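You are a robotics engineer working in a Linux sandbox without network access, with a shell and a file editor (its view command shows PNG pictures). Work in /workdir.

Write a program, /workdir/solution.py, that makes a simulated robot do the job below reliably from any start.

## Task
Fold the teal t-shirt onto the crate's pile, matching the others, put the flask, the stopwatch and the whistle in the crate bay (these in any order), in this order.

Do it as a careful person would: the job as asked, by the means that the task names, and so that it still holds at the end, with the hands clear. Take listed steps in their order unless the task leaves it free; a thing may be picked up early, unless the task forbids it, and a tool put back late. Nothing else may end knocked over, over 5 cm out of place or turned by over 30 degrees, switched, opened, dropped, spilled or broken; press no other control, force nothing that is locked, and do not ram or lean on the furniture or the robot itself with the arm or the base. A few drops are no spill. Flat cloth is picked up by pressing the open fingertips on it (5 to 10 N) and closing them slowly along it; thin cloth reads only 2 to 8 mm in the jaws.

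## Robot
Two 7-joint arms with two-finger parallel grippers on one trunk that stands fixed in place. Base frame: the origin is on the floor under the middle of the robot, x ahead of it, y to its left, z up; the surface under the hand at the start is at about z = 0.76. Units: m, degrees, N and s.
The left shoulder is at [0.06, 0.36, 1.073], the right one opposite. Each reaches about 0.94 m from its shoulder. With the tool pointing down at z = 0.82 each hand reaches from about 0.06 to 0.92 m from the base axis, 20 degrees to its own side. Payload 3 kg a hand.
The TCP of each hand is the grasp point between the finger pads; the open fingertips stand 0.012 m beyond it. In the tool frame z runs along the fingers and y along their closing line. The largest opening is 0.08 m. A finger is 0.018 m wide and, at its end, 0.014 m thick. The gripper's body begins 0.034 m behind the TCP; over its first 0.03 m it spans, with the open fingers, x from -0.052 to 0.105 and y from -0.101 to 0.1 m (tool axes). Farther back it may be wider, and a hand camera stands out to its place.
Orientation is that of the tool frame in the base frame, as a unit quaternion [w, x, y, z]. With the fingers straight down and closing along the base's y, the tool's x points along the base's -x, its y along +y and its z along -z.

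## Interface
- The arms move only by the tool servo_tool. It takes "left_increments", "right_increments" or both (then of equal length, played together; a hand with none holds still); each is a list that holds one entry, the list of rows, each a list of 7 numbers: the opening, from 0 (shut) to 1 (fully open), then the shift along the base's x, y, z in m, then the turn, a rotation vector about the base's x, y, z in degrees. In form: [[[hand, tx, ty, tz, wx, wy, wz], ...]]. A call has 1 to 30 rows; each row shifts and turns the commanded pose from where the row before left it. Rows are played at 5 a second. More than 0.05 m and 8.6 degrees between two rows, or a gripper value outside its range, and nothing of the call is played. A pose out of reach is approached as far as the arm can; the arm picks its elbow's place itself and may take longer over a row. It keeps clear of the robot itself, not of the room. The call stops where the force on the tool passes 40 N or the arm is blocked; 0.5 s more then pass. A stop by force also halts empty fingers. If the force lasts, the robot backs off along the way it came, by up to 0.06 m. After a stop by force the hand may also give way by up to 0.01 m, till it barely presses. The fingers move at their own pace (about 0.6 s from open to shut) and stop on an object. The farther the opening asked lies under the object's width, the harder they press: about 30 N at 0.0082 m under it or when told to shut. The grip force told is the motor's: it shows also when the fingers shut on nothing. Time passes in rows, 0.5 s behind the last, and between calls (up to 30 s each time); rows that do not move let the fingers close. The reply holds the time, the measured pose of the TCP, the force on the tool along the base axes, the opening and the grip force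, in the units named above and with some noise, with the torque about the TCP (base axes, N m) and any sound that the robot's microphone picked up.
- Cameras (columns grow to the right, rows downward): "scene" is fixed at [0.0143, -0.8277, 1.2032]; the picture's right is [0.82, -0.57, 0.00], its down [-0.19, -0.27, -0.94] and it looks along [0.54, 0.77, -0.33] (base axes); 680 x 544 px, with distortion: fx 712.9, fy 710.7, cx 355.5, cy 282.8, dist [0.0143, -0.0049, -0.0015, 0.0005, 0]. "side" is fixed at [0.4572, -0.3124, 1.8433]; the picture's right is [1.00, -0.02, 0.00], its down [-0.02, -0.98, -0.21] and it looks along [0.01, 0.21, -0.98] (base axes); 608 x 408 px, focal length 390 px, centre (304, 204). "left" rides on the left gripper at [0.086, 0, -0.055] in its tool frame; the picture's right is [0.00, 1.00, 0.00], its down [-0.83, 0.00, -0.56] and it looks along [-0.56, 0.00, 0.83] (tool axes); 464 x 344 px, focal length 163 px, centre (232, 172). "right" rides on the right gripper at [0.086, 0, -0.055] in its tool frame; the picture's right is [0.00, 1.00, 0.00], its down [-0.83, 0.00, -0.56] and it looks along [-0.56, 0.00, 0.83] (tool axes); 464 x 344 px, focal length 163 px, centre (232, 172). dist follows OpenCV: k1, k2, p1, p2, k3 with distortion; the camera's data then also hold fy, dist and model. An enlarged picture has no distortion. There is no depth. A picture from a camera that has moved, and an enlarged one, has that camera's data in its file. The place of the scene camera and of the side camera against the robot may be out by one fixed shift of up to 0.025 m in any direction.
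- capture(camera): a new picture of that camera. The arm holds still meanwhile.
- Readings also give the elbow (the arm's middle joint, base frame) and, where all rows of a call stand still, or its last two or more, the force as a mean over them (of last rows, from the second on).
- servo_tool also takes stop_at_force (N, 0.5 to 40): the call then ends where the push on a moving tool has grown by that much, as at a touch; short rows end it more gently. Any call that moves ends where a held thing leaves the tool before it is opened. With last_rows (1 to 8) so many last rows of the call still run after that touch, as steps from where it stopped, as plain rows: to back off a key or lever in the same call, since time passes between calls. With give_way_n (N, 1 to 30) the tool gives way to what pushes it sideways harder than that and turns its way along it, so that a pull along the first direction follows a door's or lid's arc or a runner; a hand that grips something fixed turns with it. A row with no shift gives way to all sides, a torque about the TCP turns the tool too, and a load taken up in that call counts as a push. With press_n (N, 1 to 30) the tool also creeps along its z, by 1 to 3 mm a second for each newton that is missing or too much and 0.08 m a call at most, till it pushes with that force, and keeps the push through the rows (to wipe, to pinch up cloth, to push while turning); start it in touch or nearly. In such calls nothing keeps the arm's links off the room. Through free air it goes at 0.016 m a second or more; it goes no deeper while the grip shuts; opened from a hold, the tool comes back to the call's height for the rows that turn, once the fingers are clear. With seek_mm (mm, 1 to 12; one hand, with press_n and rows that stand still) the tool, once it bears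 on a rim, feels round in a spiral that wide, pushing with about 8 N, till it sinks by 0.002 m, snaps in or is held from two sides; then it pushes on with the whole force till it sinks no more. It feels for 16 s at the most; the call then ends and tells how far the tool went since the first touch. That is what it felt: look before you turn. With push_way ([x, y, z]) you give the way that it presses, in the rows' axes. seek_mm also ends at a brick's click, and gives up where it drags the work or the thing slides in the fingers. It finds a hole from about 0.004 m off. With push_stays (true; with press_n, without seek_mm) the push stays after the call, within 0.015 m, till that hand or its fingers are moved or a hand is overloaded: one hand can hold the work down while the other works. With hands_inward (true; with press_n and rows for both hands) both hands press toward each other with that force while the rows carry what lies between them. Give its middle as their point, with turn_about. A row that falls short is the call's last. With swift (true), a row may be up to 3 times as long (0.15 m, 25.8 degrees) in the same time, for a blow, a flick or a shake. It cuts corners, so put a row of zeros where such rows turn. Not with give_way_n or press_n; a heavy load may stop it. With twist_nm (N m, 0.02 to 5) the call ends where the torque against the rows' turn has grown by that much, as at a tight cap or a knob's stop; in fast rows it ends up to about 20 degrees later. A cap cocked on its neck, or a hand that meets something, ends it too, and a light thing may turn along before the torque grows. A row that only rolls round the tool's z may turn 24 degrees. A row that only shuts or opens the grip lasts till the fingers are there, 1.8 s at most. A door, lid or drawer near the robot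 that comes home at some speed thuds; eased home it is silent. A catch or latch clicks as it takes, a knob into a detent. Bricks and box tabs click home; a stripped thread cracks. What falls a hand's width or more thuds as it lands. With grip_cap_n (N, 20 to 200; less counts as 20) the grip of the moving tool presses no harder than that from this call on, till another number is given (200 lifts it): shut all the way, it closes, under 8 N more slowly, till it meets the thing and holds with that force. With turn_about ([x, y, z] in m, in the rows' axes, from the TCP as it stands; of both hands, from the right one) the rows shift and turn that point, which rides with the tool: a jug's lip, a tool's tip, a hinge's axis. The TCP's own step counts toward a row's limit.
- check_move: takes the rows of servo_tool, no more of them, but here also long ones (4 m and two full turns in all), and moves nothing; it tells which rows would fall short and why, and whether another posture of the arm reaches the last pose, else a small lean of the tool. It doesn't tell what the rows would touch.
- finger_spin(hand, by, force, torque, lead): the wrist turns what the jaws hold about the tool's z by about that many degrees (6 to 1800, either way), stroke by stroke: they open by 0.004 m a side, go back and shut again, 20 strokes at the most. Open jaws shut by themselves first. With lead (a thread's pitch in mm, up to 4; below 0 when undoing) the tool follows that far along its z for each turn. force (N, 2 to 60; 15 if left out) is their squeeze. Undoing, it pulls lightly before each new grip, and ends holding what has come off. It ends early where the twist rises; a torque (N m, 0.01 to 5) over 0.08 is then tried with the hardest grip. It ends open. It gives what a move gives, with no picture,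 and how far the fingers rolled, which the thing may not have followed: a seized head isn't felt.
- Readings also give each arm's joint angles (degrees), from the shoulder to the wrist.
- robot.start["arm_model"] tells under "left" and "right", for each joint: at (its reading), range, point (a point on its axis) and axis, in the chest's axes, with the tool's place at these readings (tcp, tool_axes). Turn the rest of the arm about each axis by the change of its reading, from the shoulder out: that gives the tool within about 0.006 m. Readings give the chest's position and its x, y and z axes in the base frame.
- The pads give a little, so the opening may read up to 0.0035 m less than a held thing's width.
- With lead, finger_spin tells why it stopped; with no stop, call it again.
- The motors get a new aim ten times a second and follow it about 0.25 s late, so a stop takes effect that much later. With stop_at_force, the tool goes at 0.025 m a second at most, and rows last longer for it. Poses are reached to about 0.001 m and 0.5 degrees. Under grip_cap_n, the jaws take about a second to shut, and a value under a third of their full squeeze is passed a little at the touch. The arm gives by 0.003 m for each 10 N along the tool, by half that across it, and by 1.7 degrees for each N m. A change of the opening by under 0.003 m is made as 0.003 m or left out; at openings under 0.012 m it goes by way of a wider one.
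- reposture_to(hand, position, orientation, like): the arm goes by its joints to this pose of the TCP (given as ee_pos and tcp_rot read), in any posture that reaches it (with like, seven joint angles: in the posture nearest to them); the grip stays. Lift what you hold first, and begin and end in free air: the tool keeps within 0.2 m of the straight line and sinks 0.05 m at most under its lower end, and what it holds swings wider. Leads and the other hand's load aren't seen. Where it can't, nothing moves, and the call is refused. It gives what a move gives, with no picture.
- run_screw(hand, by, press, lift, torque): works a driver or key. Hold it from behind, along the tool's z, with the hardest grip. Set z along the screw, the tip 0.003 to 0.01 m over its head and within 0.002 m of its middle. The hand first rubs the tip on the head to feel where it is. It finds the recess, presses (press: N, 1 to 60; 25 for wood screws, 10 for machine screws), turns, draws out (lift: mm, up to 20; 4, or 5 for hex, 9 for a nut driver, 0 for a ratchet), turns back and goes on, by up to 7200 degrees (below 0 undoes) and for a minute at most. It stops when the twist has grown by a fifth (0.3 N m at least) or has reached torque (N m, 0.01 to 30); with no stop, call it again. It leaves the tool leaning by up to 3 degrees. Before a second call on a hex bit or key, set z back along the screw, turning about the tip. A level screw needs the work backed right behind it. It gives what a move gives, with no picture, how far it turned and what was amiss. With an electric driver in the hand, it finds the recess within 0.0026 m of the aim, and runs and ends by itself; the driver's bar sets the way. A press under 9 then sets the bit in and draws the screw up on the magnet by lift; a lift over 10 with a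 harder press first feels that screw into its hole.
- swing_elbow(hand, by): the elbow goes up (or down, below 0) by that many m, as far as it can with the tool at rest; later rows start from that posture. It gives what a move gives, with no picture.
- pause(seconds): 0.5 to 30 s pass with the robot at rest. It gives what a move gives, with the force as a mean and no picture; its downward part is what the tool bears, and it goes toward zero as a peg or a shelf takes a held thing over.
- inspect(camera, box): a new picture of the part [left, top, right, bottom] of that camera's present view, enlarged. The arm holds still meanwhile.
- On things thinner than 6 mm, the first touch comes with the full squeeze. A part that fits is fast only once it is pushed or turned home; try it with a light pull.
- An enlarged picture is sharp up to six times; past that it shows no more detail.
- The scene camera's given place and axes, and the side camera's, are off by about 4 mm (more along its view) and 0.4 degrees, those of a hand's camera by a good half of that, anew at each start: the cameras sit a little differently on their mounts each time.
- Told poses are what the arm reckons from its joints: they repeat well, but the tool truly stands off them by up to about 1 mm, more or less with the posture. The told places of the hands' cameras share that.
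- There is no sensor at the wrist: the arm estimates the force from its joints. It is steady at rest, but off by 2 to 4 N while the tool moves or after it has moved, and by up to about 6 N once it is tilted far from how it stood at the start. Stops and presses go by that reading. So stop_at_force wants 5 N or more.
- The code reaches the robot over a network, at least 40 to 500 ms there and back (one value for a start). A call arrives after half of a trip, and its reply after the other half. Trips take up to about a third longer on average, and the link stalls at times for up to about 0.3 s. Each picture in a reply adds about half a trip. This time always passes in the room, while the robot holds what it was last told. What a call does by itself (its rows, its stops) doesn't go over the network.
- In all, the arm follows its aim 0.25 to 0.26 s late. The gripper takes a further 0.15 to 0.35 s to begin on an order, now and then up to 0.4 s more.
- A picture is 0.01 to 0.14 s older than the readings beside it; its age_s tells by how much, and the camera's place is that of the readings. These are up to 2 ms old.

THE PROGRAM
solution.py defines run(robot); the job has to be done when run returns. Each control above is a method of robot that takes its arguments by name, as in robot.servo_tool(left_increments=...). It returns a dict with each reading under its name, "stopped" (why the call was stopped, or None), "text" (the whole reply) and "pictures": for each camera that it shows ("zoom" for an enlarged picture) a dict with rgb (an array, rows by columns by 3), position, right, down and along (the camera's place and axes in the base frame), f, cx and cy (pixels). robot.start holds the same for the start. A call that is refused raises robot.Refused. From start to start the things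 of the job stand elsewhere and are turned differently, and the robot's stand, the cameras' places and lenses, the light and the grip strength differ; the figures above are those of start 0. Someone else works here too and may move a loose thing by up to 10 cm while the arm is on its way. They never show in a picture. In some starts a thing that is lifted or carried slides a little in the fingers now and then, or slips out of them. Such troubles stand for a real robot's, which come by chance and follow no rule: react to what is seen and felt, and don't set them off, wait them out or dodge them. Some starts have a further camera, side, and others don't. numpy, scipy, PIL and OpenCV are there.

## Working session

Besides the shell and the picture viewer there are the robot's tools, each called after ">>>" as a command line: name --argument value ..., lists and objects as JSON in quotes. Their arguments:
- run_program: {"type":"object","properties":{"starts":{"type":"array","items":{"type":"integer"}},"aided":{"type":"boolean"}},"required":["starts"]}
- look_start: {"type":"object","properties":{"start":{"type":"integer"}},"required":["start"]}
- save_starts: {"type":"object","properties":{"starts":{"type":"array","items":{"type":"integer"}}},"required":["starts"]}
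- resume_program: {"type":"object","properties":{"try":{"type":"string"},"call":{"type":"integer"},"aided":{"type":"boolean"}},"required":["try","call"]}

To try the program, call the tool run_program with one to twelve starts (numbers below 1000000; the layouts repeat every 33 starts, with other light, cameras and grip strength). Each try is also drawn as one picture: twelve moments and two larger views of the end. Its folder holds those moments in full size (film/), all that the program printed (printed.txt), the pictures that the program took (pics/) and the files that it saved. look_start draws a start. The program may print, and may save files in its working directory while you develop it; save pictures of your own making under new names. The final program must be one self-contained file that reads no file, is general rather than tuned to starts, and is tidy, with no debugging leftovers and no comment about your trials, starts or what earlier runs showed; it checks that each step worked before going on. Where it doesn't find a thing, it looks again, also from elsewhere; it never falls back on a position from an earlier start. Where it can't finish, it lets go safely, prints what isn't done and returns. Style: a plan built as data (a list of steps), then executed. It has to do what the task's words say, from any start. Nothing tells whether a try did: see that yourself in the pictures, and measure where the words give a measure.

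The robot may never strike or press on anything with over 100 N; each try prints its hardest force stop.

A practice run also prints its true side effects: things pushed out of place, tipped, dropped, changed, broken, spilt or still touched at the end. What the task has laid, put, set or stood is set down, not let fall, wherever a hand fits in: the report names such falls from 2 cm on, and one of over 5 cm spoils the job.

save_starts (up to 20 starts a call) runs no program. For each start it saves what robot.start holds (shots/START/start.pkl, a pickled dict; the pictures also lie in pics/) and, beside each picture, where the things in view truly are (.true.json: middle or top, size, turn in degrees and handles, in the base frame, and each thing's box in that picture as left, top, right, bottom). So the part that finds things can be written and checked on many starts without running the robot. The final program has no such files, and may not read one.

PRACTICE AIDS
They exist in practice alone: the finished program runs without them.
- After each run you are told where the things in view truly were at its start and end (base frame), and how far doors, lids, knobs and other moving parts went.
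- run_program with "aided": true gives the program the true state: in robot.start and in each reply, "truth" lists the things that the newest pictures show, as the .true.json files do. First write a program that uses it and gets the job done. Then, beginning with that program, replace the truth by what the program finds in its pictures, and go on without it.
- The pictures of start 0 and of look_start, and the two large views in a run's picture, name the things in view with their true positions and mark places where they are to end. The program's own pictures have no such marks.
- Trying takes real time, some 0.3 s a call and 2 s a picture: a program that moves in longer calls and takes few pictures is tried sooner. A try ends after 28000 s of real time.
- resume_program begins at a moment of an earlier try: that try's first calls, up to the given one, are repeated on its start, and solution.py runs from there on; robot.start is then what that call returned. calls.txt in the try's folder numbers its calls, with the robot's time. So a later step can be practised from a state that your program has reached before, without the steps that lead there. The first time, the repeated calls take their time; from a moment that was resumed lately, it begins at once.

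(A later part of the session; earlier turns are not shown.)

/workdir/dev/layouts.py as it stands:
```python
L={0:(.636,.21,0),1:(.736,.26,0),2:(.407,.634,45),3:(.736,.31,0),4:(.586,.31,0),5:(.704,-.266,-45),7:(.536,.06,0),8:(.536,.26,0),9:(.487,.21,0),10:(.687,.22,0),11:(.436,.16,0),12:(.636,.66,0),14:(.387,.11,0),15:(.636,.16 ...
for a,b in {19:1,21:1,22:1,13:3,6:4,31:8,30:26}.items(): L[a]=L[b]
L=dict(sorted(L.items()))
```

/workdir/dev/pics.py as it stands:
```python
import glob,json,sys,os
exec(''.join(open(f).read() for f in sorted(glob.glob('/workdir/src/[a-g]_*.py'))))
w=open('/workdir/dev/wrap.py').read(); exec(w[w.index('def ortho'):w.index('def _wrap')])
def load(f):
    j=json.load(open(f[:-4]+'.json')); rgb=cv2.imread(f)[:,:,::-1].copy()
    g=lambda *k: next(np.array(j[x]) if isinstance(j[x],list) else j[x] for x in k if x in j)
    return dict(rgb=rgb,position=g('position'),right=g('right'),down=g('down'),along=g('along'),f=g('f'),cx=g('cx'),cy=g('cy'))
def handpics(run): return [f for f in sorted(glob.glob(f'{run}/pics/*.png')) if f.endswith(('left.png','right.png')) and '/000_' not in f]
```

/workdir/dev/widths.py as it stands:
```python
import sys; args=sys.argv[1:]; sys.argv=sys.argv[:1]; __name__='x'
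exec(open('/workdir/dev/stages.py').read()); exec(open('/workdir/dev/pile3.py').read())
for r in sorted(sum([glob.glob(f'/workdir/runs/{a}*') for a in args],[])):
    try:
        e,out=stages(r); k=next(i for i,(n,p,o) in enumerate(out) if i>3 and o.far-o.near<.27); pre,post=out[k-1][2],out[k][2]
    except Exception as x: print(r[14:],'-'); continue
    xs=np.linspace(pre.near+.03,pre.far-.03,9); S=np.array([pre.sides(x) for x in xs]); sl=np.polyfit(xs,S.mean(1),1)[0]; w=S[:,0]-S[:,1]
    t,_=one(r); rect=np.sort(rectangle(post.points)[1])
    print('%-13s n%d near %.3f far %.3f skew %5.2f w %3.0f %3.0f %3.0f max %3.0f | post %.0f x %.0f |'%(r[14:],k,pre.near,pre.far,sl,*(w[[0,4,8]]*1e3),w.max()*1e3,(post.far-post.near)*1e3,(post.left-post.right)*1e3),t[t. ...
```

>>> run_program --starts '[341,342,343,344,345,346,347,348,349,350]'

```text
start 341: the program ran to its end; ended at 496 s after 194 calls; force stops 0; side effects: none; picture: runs/039_start341/film.png
truly, at the start (base frame, m): teal t-shirt middle [0.376, -0.439, 0.79], its own corners (two of the hem, then the upper outer ends) [[0.295, -0.434, 0.762], [0.37, -0.469, 0.765], [0.38, -0.525, 0.761], [0.304, -0.362, 0.761]], the middle of its top edge [0.478, -0.444, 0.769], 18% lying open; flask middle [0.314, 0.241, 0.836], turned -100.0 degrees; crate bay top [0.436, 0.16, 0.768], turned -90.0 degrees; stopwatch middle [0.311, 0.151, 0.778], turned -92.0 degrees; whistle middle [0.304, 0.062, 0.778], turned -80.0 degrees; folded teal t-shirt middle [0.632, 0.164, 0.799], turned -89.0 degrees; folded teal t-shirt middle [0.63, 0.161, 0.778], turned -91.0 degrees; squad crate middle [0.58, 0.16, 0.787], turned -90.0 degrees
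truly, at the end (base frame, m): teal t-shirt middle [0.619, 0.174, 0.823], its own corners (two of the hem, then the upper outer ends) [[0.716, 0.203, 0.826], [0.724, 0.128, 0.818], [0.65, 0.12, 0.818], [0.58, 0.248, 0.827]], the middle of its top edge [0.739, 0.194, 0.816], 28% lying open; flask middle [0.431, 0.261, 0.835], turned -80.0 degrees; crate bay top [0.436, 0.16, 0.768], turned -90.0 degrees; stopwatch middle [0.438, 0.125, 0.777], turned -127.0 degrees; whistle middle [0.422, 0.067, 0.777], turned 18.0 degrees; squad crate middle [0.58, 0.16, 0.787], turned -90.0 degrees; folded teal t-shirt middle [0.632, 0.164, 0.799], turned -89.0 degrees; gear board middle [0.31, 0.148, 0.764], turned -92.0 degrees; folded teal t-shirt middle [0.63, 0.161, 0.778], turned -91.0 degrees
truly, parts that move: table box right latch turns from 0 (shut) to 150 (open) degrees: 148 at the start, 148 to 148 on the way, 148 at the end; dial turns from 0 (shut) to 355 (open) degrees: 0 at the start, 0 to 0 on the way, 0 at the end; table box carry handle turns from 0 (shut) to 92 (open) degrees: -0 at the start, -0 to -0 on the way, -0 at the end; kitchen scale tare button slides from 0 (shut) to 2 (open) mm: -0 at the start, -0 to -0 on the way, -0 at the end; table box left latch turns from 0 (shut) to 150 (open) degrees: 148 at the start, 148 to 148 on the way, 148 at the end

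start 342: the program ran to its end; ended at 447 s after 207 calls; force stops 0; side effects: none; picture: runs/039_start342/film.png
truly, at the start (base frame, m): teal t-shirt middle [0.576, 0.06, 0.79], its own corners (two of the hem, then the upper outer ends) [[0.498, 0.079, 0.762], [0.565, 0.031, 0.765], [0.565, -0.026, 0.761], [0.52, 0.148, 0.761]], the middle of its top edge [0.676, 0.035, 0.769], 18% lying open; flask middle [0.51, 0.716, 0.836], turned -98.0 degrees; crate bay top [0.636, 0.66, 0.768], turned -90.0 degrees; stopwatch middle [0.511, 0.626, 0.778], turned -90.0 degrees; whistle middle [0.507, 0.536, 0.778], turned -78.0 degrees; kitchen scale tare button middle [0.744, -0.215, 0.779], slid to -0.0 (shut 0.0, open 0.002); kitchen scale middle [0.83, -0.16, 0.769], turned -90.0 degrees
truly, at the end (base frame, m): teal t-shirt middle [0.832, 0.676, 0.824], its own corners (two of the hem, then the upper outer ends) [[0.922, 0.678, 0.827], [0.931, 0.657, 0.828], [0.852, 0.631, 0.825], [0.823, 0.744, 0.819]], the middle of its top edge [0.943, 0.688, 0.815], 27% lying open; flask middle [0.642, 0.759, 0.835], turned -135.0 degrees; crate bay top [0.645, 0.66, 0.768], turned -88.0 degrees; stopwatch middle [0.651, 0.624, 0.777], turned -125.0 degrees; whistle middle [0.664, 0.575, 0.777], turned -163.0 degrees; squad crate middle [0.789, 0.664, 0.787], turned -88.0 degrees; folded teal t-shirt middle [0.841, 0.67, 0.799], turned -88.0 degrees; gear board middle [0.51, 0.623, 0.764], turned -90.0 degrees; folded teal t-shirt middle [0.839, 0.667, 0.778], turned -89.0 degrees
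truly, parts that move: kitchen scale tare button slides from 0 (shut) to 2 (open) mm: -0 at the start, -0 to -0 on the way, -0 at the end; dial turns from 0 (shut) to 355 (open) degrees: 0 at the start, 0 to 0 on the way, 0 at the end; table box carry handle turns from 0 (shut) to 92 (open) degrees: -0 at the start, -0 to -0 on the way, -0 at the end; table box right latch turns from 0 (shut) to 150 (open) degrees: 148 at the start, 148 to 148 on the way, 148 at the end

start 343: the program ran to its end; ended at 488 s after 207 calls; force stops 0; side effects: none; picture: runs/039_start343/film.png
truly, at the start (base frame, m): teal t-shirt middle [0.694, -0.268, 0.79], its own corners (two of the hem, then the upper outer ends) [[0.625, -0.228, 0.762], [0.676, -0.293, 0.765], [0.66, -0.347, 0.761], [0.664, -0.167, 0.761]], the middle of its top edge [0.783, -0.318, 0.769], 18% lying open; flask middle [0.621, 0.377, 0.836], turned -102.0 degrees; crate bay top [0.736, 0.31, 0.768], turned -90.0 degrees; stopwatch middle [0.616, 0.287, 0.778], turned -94.0 degrees; whistle middle [0.606, 0.198, 0.778], turned -82.0 degrees; gear board middle [0.615, 0.284, 0.764], turned -94.0 degrees
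truly, at the end (base frame, m): teal t-shirt middle [0.928, 0.309, 0.822], its own corners (two of the hem, then the upper outer ends) [[1.011, 0.3, 0.825], [1.01, 0.255, 0.832], [0.924, 0.197, 0.81], [0.96, 0.312, 0.827]], the middle of its top edge [1.061, 0.345, 0.802], 31% lying open; flask middle [0.74, 0.412, 0.835], turned -106.0 degrees; crate bay top [0.739, 0.309, 0.768], turned -92.0 degrees; stopwatch middle [0.74, 0.276, 0.777], turned -127.0 degrees; whistle middle [0.748, 0.226, 0.777], turned -167.0 degrees; gear board middle [0.615, 0.284, 0.764], turned -94.0 degrees; squad crate middle [0.883, 0.303, 0.787], turned -92.0 degrees; folded teal t-shirt middle [0.936, 0.306, 0.799], turned -92.0 degrees; folded teal t-shirt middle [0.933, 0.303, 0.778], turned -93.0 degrees
truly, parts that move: kitchen scale tare button slides from 0 (shut) to 2 (open) mm: -0 at the start, -0 to -0 on the way, -0 at the end; dial turns from 0 (shut) to 355 (open) degrees: 0 at the start, 0 to 0 on the way, 0 at the end; table box carry handle turns from 0 (shut) to 92 (open) degrees: -0 at the start, -0 to -0 on the way, -0 at the end; table box right latch turns from 0 (shut) to 150 (open) degrees: 148 at the start, 148 to 148 on the way, 148 at the end

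start 344: the program ran to its end; ended at 501 s after 194 calls; force stops 0; side effects: none; picture: runs/039_start344/film.png
truly, at the start (base frame, m): teal t-shirt middle [0.316, -0.574, 0.79], its own corners (two of the hem, then the upper outer ends) [[0.237, -0.561, 0.762], [0.308, -0.604, 0.765], [0.312, -0.66, 0.761], [0.253, -0.49, 0.761]], the middle of its top edge [0.417, -0.589, 0.769], 18% lying open; flask middle [0.275, 0.193, 0.836], turned -98.0 degrees; crate bay top [0.387, 0.108, 0.768], turned -89.0 degrees; stopwatch middle [0.276, 0.103, 0.778], turned -90.0 degrees; whistle middle [0.273, 0.013, 0.778], turned -78.0 degrees; folded teal t-shirt middle [0.583, 0.116, 0.799], turned -88.0 degrees; squad crate middle [0.531, 0.11, 0.787], turned -89.0 degrees; folded teal t-shirt middle [0.58, 0.113, 0.778], turned -90.0 degrees; gear board middle [0.275, 0.1, 0.764], turned -90.0 degrees
truly, at the end (base frame, m): teal t-shirt middle [0.573, 0.11, 0.822], its own corners (two of the hem, then the upper outer ends) [[0.672, 0.165, 0.821], [0.666, 0.056, 0.816], [0.614, 0.086, 0.822], [0.609, 0.102, 0.833]], the middle of its top edge [0.696, 0.109, 0.811], 29% lying open; flask middle [0.384, 0.209, 0.835], turned -60.0 degrees; crate bay top [0.387, 0.108, 0.768], turned -89.0 degrees; stopwatch middle [0.387, 0.074, 0.777], turned -124.0 degrees; whistle middle [0.376, 0.017, 0.777], turned 18.0 degrees; squad crate middle [0.531, 0.11, 0.787], turned -89.0 degrees; folded teal t-shirt middle [0.583, 0.116, 0.799], turned -88.0 degrees; gear board middle [0.275, 0.1, 0.764], turned -90.0 degrees; folded teal t-shirt middle [0.58, 0.113, 0.778], turned -90.0 degrees; kitchen scale middle [0.58, -0.71, 0.769], turned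 -90.0 degrees
truly, parts that move: table box right latch turns from 0 (shut) to 150 (open) degrees: 148 at the start, 148 to 148 on the way, 148 at the end; dial turns from 0 (shut) to 355 (open) degrees: 0 at the start, 0 to 0 on the way, 0 at the end; table box carry handle turns from 0 (shut) to 92 (open) degrees: -0 at the start, -0 to -0 on the way, -0 at the end; kitchen scale tare button slides from 0 (shut) to 2 (open) mm: -0 at the start, -0 to -0 on the way, -0 at the end; table box left latch turns from 0 (shut) to 150 (open) degrees: 148 at the start, 148 to 148 on the way, 148 at the end

start 345: the program ran to its end; ended at 488 s after 222 calls; force stops 0; side effects: none; picture: runs/039_start345/film.png
truly, at the start (base frame, m): teal t-shirt middle [0.571, -0.526, 0.79], its own corners (two of the hem, then the upper outer ends) [[0.493, -0.505, 0.762], [0.56, -0.554, 0.765], [0.559, -0.611, 0.761], [0.516, -0.436, 0.761]], the middle of its top edge [0.67, -0.55, 0.769], 18% lying open; flask middle [0.498, 0.123, 0.836], turned 73.0 degrees; crate bay top [0.636, 0.16, 0.768], turned -90.0 degrees; stopwatch middle [0.51, 0.212, 0.778], turned 81.0 degrees; whistle middle [0.527, 0.3, 0.778], turned 93.0 degrees; gear board middle [0.512, 0.215, 0.764], turned 81.0 degrees; squad crate middle [0.78, 0.16, 0.787], turned -90.0 degrees; table box right latch middle [0.594, 0.544, 0.879], turned to 148.0 degrees (shut 0.0, open 150.0); folded teal t-shirt middle [0.832, 0.164, 0.799], turned -89.0 degrees; folded teal t-shirt middle [0.83, 0.161, 0.778], turned -91.0 degrees
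truly, at the end (base frame, m): teal t-shirt middle [0.829, 0.174, 0.824], its own corners (two of the hem, then the upper outer ends) [[0.95, 0.209, 0.821], [0.916, 0.142, 0.827], [0.857, 0.122, 0.823], [0.84, 0.232, 0.836]], the middle of its top edge [0.94, 0.192, 0.821], 28% lying open; flask middle [0.642, 0.259, 0.835], turned 104.0 degrees; crate bay top [0.647, 0.16, 0.768], turned -89.0 degrees; stopwatch middle [0.643, 0.127, 0.777], turned 95.0 degrees; whistle middle [0.643, 0.069, 0.777], turned 18.0 degrees; squad crate middle [0.791, 0.163, 0.787], turned -89.0 degrees; folded teal t-shirt middle [0.843, 0.169, 0.799], turned -88.0 degrees; folded teal t-shirt middle [0.841, 0.165, 0.778], turned -90.0 degrees; gear board middle [0.512, 0.215, 0.764], turned 81.0 degrees
truly, parts that move: table box right latch turns from 0 (shut) to 150 (open) degrees: 148 at the start, 148 to 148 on the way, 148 at the end; kitchen scale tare button slides from 0 (shut) to 2 (open) mm: -0 at the start, -0 to -0 on the way, -0 at the end; dial turns from 0 (shut) to 355 (open) degrees: 0 at the start, 0 to 0 on the way, 0 at the end; table box carry handle turns from 0 (shut) to 92 (open) degrees: -0 at the start, -0 to -0 on the way, -0 at the end

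start 346: the program ran to its end; ended at 590 s after 207 calls; force stops 0; side effects: none; picture: runs/039_start346/film.png
truly, at the start (base frame, m): teal t-shirt middle [0.626, -0.313, 0.79], its own corners (two of the hem, then the upper outer ends) [[0.546, -0.303, 0.762], [0.619, -0.343, 0.765], [0.626, -0.399, 0.761], [0.559, -0.232, 0.761]], the middle of its top edge [0.728, -0.323, 0.769], 18% lying open; flask middle [0.563, 0.322, 0.836], turned -100.0 degrees; crate bay top [0.686, 0.26, 0.768], turned -90.0 degrees; stopwatch middle [0.561, 0.232, 0.778], turned -92.0 degrees; whistle middle [0.554, 0.142, 0.778], turned -80.0 degrees; gear board middle [0.559, 0.229, 0.764], turned -92.0 degrees; squad crate middle [0.83, 0.26, 0.787], turned -90.0 degrees
truly, at the end (base frame, m): teal t-shirt middle [0.89, 0.272, 0.82], its own corners (two of the hem, then the upper outer ends) [[0.94, 0.265, 0.826], [0.937, 0.179, 0.82], [1.021, 0.223, 0.802], [0.864, 0.337, 0.822]], the middle of its top edge [1.021, 0.337, 0.79], 35% lying open; flask middle [0.689, 0.358, 0.835], turned -96.0 degrees; crate bay top [0.693, 0.258, 0.768], turned -90.0 degrees; stopwatch middle [0.695, 0.221, 0.777], turned -127.0 degrees; whistle middle [0.706, 0.172, 0.777], turned -162.0 degrees; gear board middle [0.559, 0.229, 0.764], turned -92.0 degrees; squad crate middle [0.837, 0.258, 0.787], turned -90.0 degrees; folded teal t-shirt middle [0.889, 0.263, 0.799], turned -89.0 degrees; folded teal t-shirt middle [0.887, 0.26, 0.778], turned -90.0 degrees
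truly, parts that move: table box right latch turns from 0 (shut) to 150 (open) degrees: 148 at the start, 148 to 148 on the way, 148 at the end; dial turns from 0 (shut) to 355 (open) degrees: 0 at the start, 0 to 0 on the way, 0 at the end; table box carry handle turns from 0 (shut) to 92 (open) degrees: -0 at the start, -0 to -0 on the way, -0 at the end; kitchen scale tare button slides from 0 (shut) to 2 (open) mm: -0 at the start, -0 to -0 on the way, -0 at the end
Not done: see that it matches the pile (the shirt does not match the pile).

start 347: the program ran to its end; ended at 566 s after 226 calls; force stops 1, the hardest at 40 N; side effects: none; picture: runs/039_start347/film.png
truly, at the start (base frame, m): teal t-shirt middle [0.623, -0.491, 0.79], its own corners (two of the hem, then the upper outer ends) [[0.549, -0.461, 0.762], [0.608, -0.518, 0.765], [0.6, -0.574, 0.761], [0.58, -0.395, 0.761]], the middle of its top edge [0.718, -0.528, 0.769], 18% lying open; flask middle [0.574, 0.414, 0.836], turned -100.0 degrees; crate bay top [0.686, 0.21, 0.768], turned -90.0 degrees; stopwatch middle [0.572, 0.324, 0.778], turned -92.0 degrees; whistle middle [0.566, 0.234, 0.778], turned -80.0 degrees; gear board middle [0.571, 0.321, 0.764], turned -92.0 degrees; table box right latch middle [0.636, 0.636, 0.879], turned to 148.0 degrees (shut 0.0, open 150.0); squad crate middle [0.83, 0.21, 0.787], turned -90.0 degrees; folded teal t-shirt middle [0.882, 0.214, 0.799], turned -89.0 degrees; folded teal t-shirt middle [0.88, 0.211, 0.778], turned -91.0 degrees
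truly, at the end (base frame, m): teal t-shirt middle [0.882, 0.213, 0.823], its own corners (two of the hem, then the upper outer ends) [[0.983, 0.213, 0.813], [0.966, 0.158, 0.831], [0.939, 0.095, 0.81], [0.926, 0.301, 0.819]], the middle of its top edge [1.001, 0.231, 0.811], 28% lying open; flask middle [0.69, 0.303, 0.835], turned -106.0 degrees; crate bay top [0.693, 0.206, 0.768], turned -91.0 degrees; stopwatch middle [0.695, 0.167, 0.777], turned -128.0 degrees; whistle middle [0.706, 0.118, 0.777], turned -163.0 degrees; squad crate middle [0.837, 0.205, 0.787], turned -91.0 degrees; folded teal t-shirt middle [0.889, 0.208, 0.799], turned -90.0 degrees; folded teal t-shirt middle [0.887, 0.205, 0.778], turned -91.0 degrees; gear board middle [0.571, 0.321, 0.764], turned -92.0 degrees
truly, parts that move: table box right latch turns from 0 (shut) to 150 (open) degrees: 148 at the start, 148 to 148 on the way, 148 at the end; dial turns from 0 (shut) to 355 (open) degrees: 0 at the start, 0 to 0 on the way, 0 at the end; table box carry handle turns from 0 (shut) to 92 (open) degrees: -0 at the start, -0 to -0 on the way, -0 at the end; kitchen scale tare button slides from 0 (shut) to 2 (open) mm: -0 at the start, -0 to -0 on the way, -0 at the end

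start 348: the program ran to its end; ended at 450 s after 187 calls; force stops 0; side effects: none; picture: runs/039_start348/film.png
truly, at the start (base frame, m): teal t-shirt middle [0.431, -0.458, 0.79], its own corners (two of the hem, then the upper outer ends) [[0.357, -0.427, 0.762], [0.416, -0.485, 0.765], [0.408, -0.541, 0.761], [0.388, -0.362, 0.761]], the middle of its top edge [0.526, -0.495, 0.769], 18% lying open; flask middle [0.354, 0.274, 0.836], turned -97.0 degrees; crate bay top [0.486, 0.197, 0.768], turned -91.0 degrees; stopwatch middle [0.357, 0.184, 0.778], turned -89.0 degrees; whistle middle [0.356, 0.095, 0.778], turned -77.0 degrees; folded teal t-shirt middle [0.682, 0.199, 0.799], turned -90.0 degrees; squad crate middle [0.63, 0.195, 0.787], turned -91.0 degrees; folded teal t-shirt middle [0.68, 0.196, 0.778], turned -92.0 degrees; gear board middle [0.356, 0.181, 0.764], turned -89.0 degrees; table box right latch middle [0.479, 0.611, 0.879], turned to 148.0 degrees (shut 0.0, open 150.0)
truly, at the end (base frame, m): teal t-shirt middle [0.664, 0.202, 0.824], its own corners (two of the hem, then the upper outer ends) [[0.751, 0.191, 0.822], [0.735, 0.186, 0.82], [0.695, 0.151, 0.818], [0.638, 0.289, 0.825]], the middle of its top edge [0.785, 0.214, 0.816], 27% lying open; flask middle [0.485, 0.297, 0.835], turned -81.0 degrees; crate bay top [0.486, 0.197, 0.768], turned -91.0 degrees; stopwatch middle [0.489, 0.164, 0.777], turned -129.0 degrees; whistle middle [0.474, 0.108, 0.777], turned 17.0 degrees; table box right latch middle [0.479, 0.611, 0.879], turned to 148.0 degrees (shut 0.0, open 150.0); gear board middle [0.356, 0.181, 0.764], turned -89.0 degrees; storage box middle [0.472, 0.784, 0.84], turned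 -88.0 degrees; squad crate middle [0.63, 0.195, 0.787], turned -91.0 degrees; folded teal t-shirt middle [0.682, 0.199, 0.799], turned -90.0 degrees; table box left latch middle [0.466, 0.958, 0.879], turned to 148.0 degrees (shut 0.0, open 150.0); folded teal t-shirt middle [0.68, 0.196, 0.778], turned -92.0 degrees
truly, parts that move: table box right latch turns from 0 (shut) to 150 (open) degrees: 148 at the start, 148 to 148 on the way, 148 at the end; dial turns from 0 (shut) to 355 (open) degrees: 0 at the start, 0 to 0 on the way, 0 at the end; table box carry handle turns from 0 (shut) to 92 (open) degrees: -0 at the start, -0 to -0 on the way, -0 at the end; kitchen scale tare button slides from 0 (shut) to 2 (open) mm: -0 at the start, -0 to -0 on the way, -0 at the end; table box left latch turns from 0 (shut) to 150 (open) degrees: 148 at the start, 148 to 148 on the way, 148 at the end

start 349: the program ran to its end; ended at 436 s after 198 calls; force stops 0; side effects: none; picture: runs/039_start349/film.png
truly, at the start (base frame, m): teal t-shirt middle [0.66, -0.413, 0.79], its own corners (two of the hem, then the upper outer ends) [[0.584, -0.389, 0.762], [0.647, -0.441, 0.765], [0.643, -0.498, 0.761], [0.61, -0.321, 0.761]], the middle of its top edge [0.758, -0.443, 0.769], 18% lying open; flask middle [0.625, 0.343, 0.836], turned -98.0 degrees; crate bay top [0.736, 0.26, 0.768], turned -90.0 degrees; stopwatch middle [0.626, 0.253, 0.778], turned -90.0 degrees; whistle middle [0.623, 0.163, 0.778], turned -78.0 degrees; gear board middle [0.625, 0.25, 0.764], turned -90.0 degrees; table box right latch middle [0.694, 0.653, 0.879], turned to 148.0 degrees (shut 0.0, open 150.0); squad crate middle [0.88, 0.26, 0.787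], turned -90.0 degrees; folded teal t-shirt middle [0.932, 0.264, 0.799], turned -89.0 degrees
truly, at the end (base frame, m): teal t-shirt middle [0.928, 0.264, 0.821], its own corners (two of the hem, then the upper outer ends) [[1.045, 0.277, 0.818], [1.056, 0.215, 0.821], [0.956, 0.228, 0.814], [0.893, 0.269, 0.815]], the middle of its top edge [1.025, 0.29, 0.831], 31% lying open; flask middle [0.743, 0.359, 0.835], turned -95.0 degrees; crate bay top [0.745, 0.258, 0.768], turned -89.0 degrees; stopwatch middle [0.751, 0.224, 0.777], turned -94.0 degrees; whistle middle [0.762, 0.172, 0.777], turned -163.0 degrees; gear board middle [0.625, 0.25, 0.764], turned -90.0 degrees; squad crate middle [0.889, 0.26, 0.787], turned -89.0 degrees; folded teal t-shirt middle [0.941, 0.265, 0.799], turned -89.0 degrees; folded teal t-shirt middle [0.939, 0.262, 0.778], turned -90.0 degrees
truly, parts that move: table box right latch turns from 0 (shut) to 150 (open) degrees: 148 at the start, 148 to 148 on the way, 148 at the end; dial turns from 0 (shut) to 355 (open) degrees: 0 at the start, 0 to 0 on the way, 0 at the end; table box carry handle turns from 0 (shut) to 92 (open) degrees: -0 at the start, -0 to -0 on the way, -0 at the end; kitchen scale tare button slides from 0 (shut) to 2 (open) mm: -0 at the start, -0 to -0 on the way, -0 at the end
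Not done: see that it matches the pile (the shirt does not match the pile).

start 350: the program ran to its end; ended at 406 s after 175 calls; force stops 0; side effects: none; picture: runs/039_start350/film.png
truly, at the start (base frame, m): teal t-shirt middle [0.421, -0.547, 0.79], its own corners (two of the hem, then the upper outer ends) [[0.344, -0.525, 0.762], [0.409, -0.576, 0.765], [0.407, -0.633, 0.761], [0.368, -0.457, 0.761]], the middle of its top edge [0.52, -0.574, 0.769], 18% lying open; flask middle [0.308, 0.163, 0.836], turned -99.0 degrees; crate bay top [0.436, 0.06, 0.768], turned -90.0 degrees; stopwatch middle [0.308, 0.073, 0.778], turned -91.0 degrees; whistle middle [0.304, -0.016, 0.778], turned -79.0 degrees; gear board middle [0.307, 0.07, 0.764], turned -91.0 degrees; squad crate middle [0.58, 0.06, 0.787], turned -90.0 degrees; folded teal t-shirt middle [0.632, 0.064, 0.799], turned -89.0 degrees; folded teal t-shirt middle [0.63, 0.061, 0.778], turned -91.0 degrees
truly, at the end (base frame, m): teal t-shirt middle [0.623, 0.061, 0.824], its own corners (two of the hem, then the upper outer ends) [[0.706, 0.099, 0.829], [0.727, 0.038, 0.822], [0.619, 0.037, 0.814], [0.611, 0.145, 0.828]], the middle of its top edge [0.747, 0.065, 0.814], 28% lying open; flask middle [0.433, 0.161, 0.835], turned -61.0 degrees; crate bay top [0.436, 0.06, 0.768], turned -90.0 degrees; stopwatch middle [0.438, 0.025, 0.777], turned -130.0 degrees; whistle middle [0.423, -0.032, 0.777], turned 15.0 degrees; squad crate middle [0.58, 0.06, 0.787], turned -90.0 degrees; folded teal t-shirt middle [0.632, 0.064, 0.799], turned -89.0 degrees; folded teal t-shirt middle [0.63, 0.061, 0.778], turned -91.0 degrees; gear board middle [0.307, 0.07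, 0.764], turned -91.0 degrees
truly, parts that move: table box right latch turns from 0 (shut) to 150 (open) degrees: 148 at the start, 148 to 148 on the way, 148 at the end; dial turns from 0 (shut) to 355 (open) degrees: 0 at the start, 0 to 0 on the way, 0 at the end; table box carry handle turns from 0 (shut) to 92 (open) degrees: -0 at the start, -0 to -0 on the way, -0 at the end; kitchen scale tare button slides from 0 (shut) to 2 (open) mm: -0 at the start, -0 to -0 on the way, -0 at the end
```

```bash
cd /workdir; python3 dev/widths.py 039; python3 dev/pile3.py 039 >/dev/null; cp tmp/a.png tmp/b.png; python3 dev/stages2.py 039_start341 039_start343 039_start346 039_start347 039_start349
```

```text
039_start341  n6 near 0.080 far 0.540 skew -0.04 w 174 184 180 max 186 | post 222 x 212 | x -124  114 y -102  115 size 0.237 0.218 fill 0.95
039_start342  n6 near -0.004 far 0.452 skew -0.03 w 196 210 193 max 210 | post 222 x 208 | x -120  114 y -100  116 size 0.234 0.216 fill 0.94
039_start343  n7 near 0.052 far 0.352 skew -0.08 w 167 216 178 max 216 | post 248 x 234 | x -126  122 y -115  123 size 0.248 0.238 fill 0.90
039_start344  n6 near 0.078 far 0.540 skew -0.02 w 182 190 185 max 196 | post 230 x 206 | x -123  115 y -114  107 size 0.238 0.221 fill 0.96
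039_start345  n6 near -0.004 far 0.438 skew -0.05 w 190 198 176 max 198 | post 216 x 212 | x -125  108 y -105  117 size 0.234 0.222 fill 0.94
039_start346  n8 near -0.004 far 0.398 skew -0.03 w 186 206 176 max 208 | post 212 x 232 | x -126  154 y -116  140 size 0.280 0.256 fill 0.81
039_start347  n8 near 0.068 far 0.370 skew -0.22 w 161 188 181 max 202 | post 232 x 218 | x -122  112 y -103  113 size 0.234 0.215 fill 0.93
039_start348  n6 near 0.060 far 0.522 skew -0.04 w 190 206 180 max 206 | post 232 x 216 | x -123  111 y  -97  110 size 0.234 0.207 fill 0.96
039_start349  n7 near 0.040 far 0.358 skew -0.05 w 174 218 188 max 219 | post 244 x 238 | x -124  125 y -116  124 size 0.250 0.240 fill 0.94
039_start350  n6 near 0.072 far 0.526 skew -0.05 w 185 196 187 max 200 | post 214 x 210 | x -118  120 y -110  112 size 0.238 0.222 fill 0.95
039_start341 053_right x 0.066 0.530 w [297, 473, 481, 341, 337, 332, 334, 336]
039_start341 070_right x 0.080 0.540 w [252, 406, 464, 389, 256, 226, 194, 186]
039_start341 091_right x 0.080 0.540 w [174, 180, 182, 182, 184, 184, 182, 180]
039_start341 106_right x 0.302 0.524 w [206, 207, 210, 208, 198, 194, 188, 192]
039_start343 051_right x -0.004 0.324 w [427, 390, 348, 346, 345, 347, 344, 346]
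039_start343 072_right x -0.004 0.342 w [414, 370, 292, 213, 196, 190, 184, 172]
039_start343 094_right x -0.004 0.342 w [190, 200, 200, 202, 202, 194, 188, 177]
039_start343 107_right x 0.052 0.352 w [167, 192, 210, 218, 211, 194, 186, 176]
039_start343 119_right x 0.088 0.336 w [226, 232, 230, 226, 224, 218, 208, 175]
039_start346 050_right x -0.004 0.406 w [442, 416, 350, 344, 344, 344, 346, 348]
039_start346 071_right x -0.004 0.412 w [380, 398, 334, 244, 216, 196, 188, 173]
039_start346 089_right x -0.004 0.412 w [192, 196, 200, 200, 202, 196, 184, 172]
039_start346 099_right x 0.046 0.398 w [182, 198, 204, 208, 204, 196, 184, 176]
039_start346 112_right x -0.004 0.398 w [186, 188, 202, 206, 208, 200, 188, 176]
039_start346 125_right x 0.140 0.352 w [218, 222, 226, 230, 234, 232, 226, 184]
039_start347 048_right x -0.004 0.378 w [432, 448, 400, 336, 336, 336, 336, 338]
039_start347 066_right x -0.004 0.384 w [377, 416, 412, 355, 278, 242, 215, 190]
039_start347 086_right x -0.004 0.368 w [192, 200, 199, 178, 182, 183, 190, 176]
039_start347 095_right x -0.004 0.370 w [168, 169, 180, 180, 178, 186, 194, 176]
039_start347 105_right x 0.068 0.370 w [160, 184, 196, 186, 192, 200, 198, 172]
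039_start347 119_right x 0.122 0.354 w [196, 196, 216, 212, 204, 188, 158, 158]
039_start349 047_right x -0.004 0.354 w [406, 366, 344, 342, 343, 340, 342, 342]
039_start349 069_right x -0.004 0.354 w [394, 344, 260, 230, 210, 196, 192, 184]
039_start349 091_right x -0.004 0.354 w [201, 212, 216, 214, 212, 203, 194, 184]
039_start349 102_right x 0.040 0.358 w [173, 186, 206, 222, 208, 200, 194, 186]
039_start349 111_right x 0.070 0.314 w [236, 236, 236, 224, 216, 204, 194, 179]
```

View /workdir/tmp/b.png

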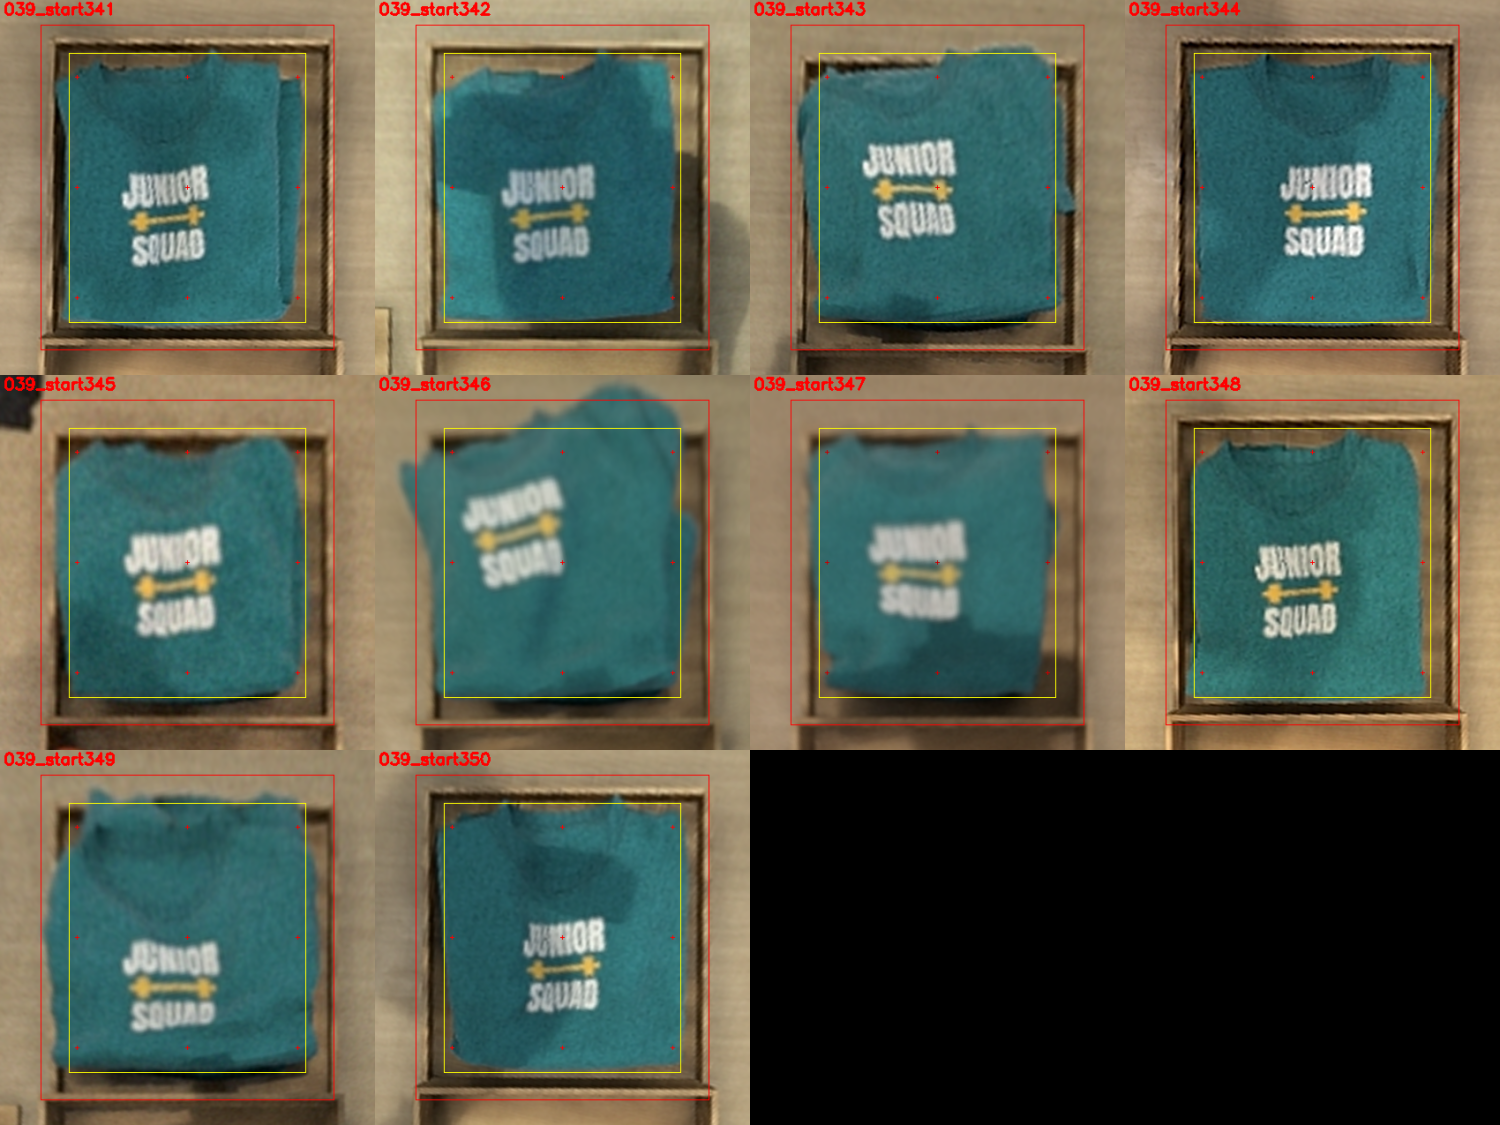

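View /workdir/tmp/a.png

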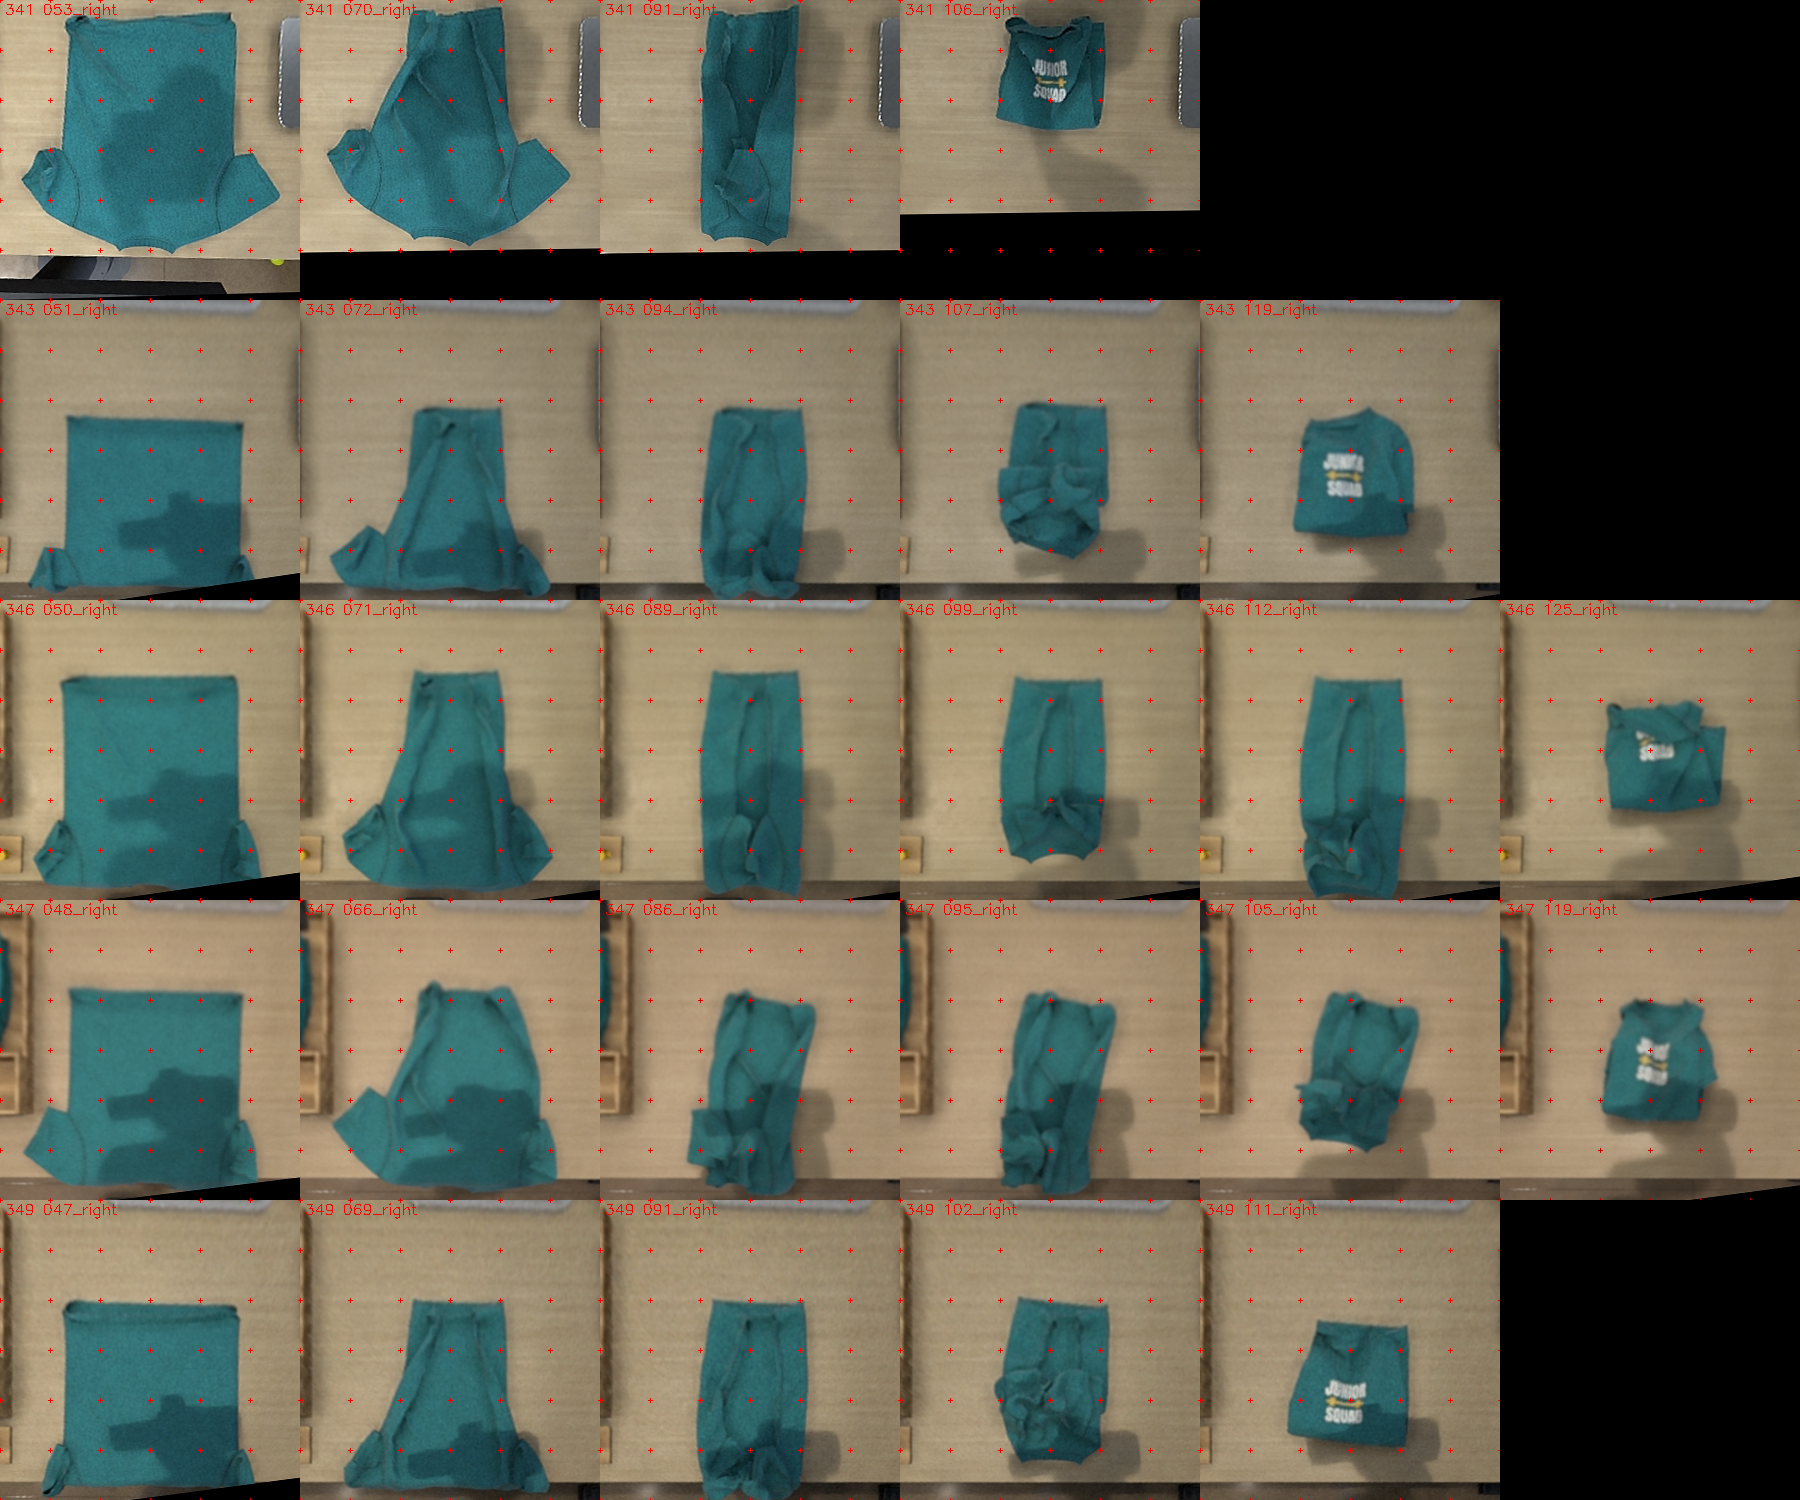

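```bash
cd /workdir; md5sum solution.py; python3 -c "import solution; print(len(solution.PLAN), 'steps')"; grep -nE "truth|open\(|imwrite|pickle" solution.py
```

```text
26005bf0b17a010f940442f26e8fe812  solution.py
11 steps
```

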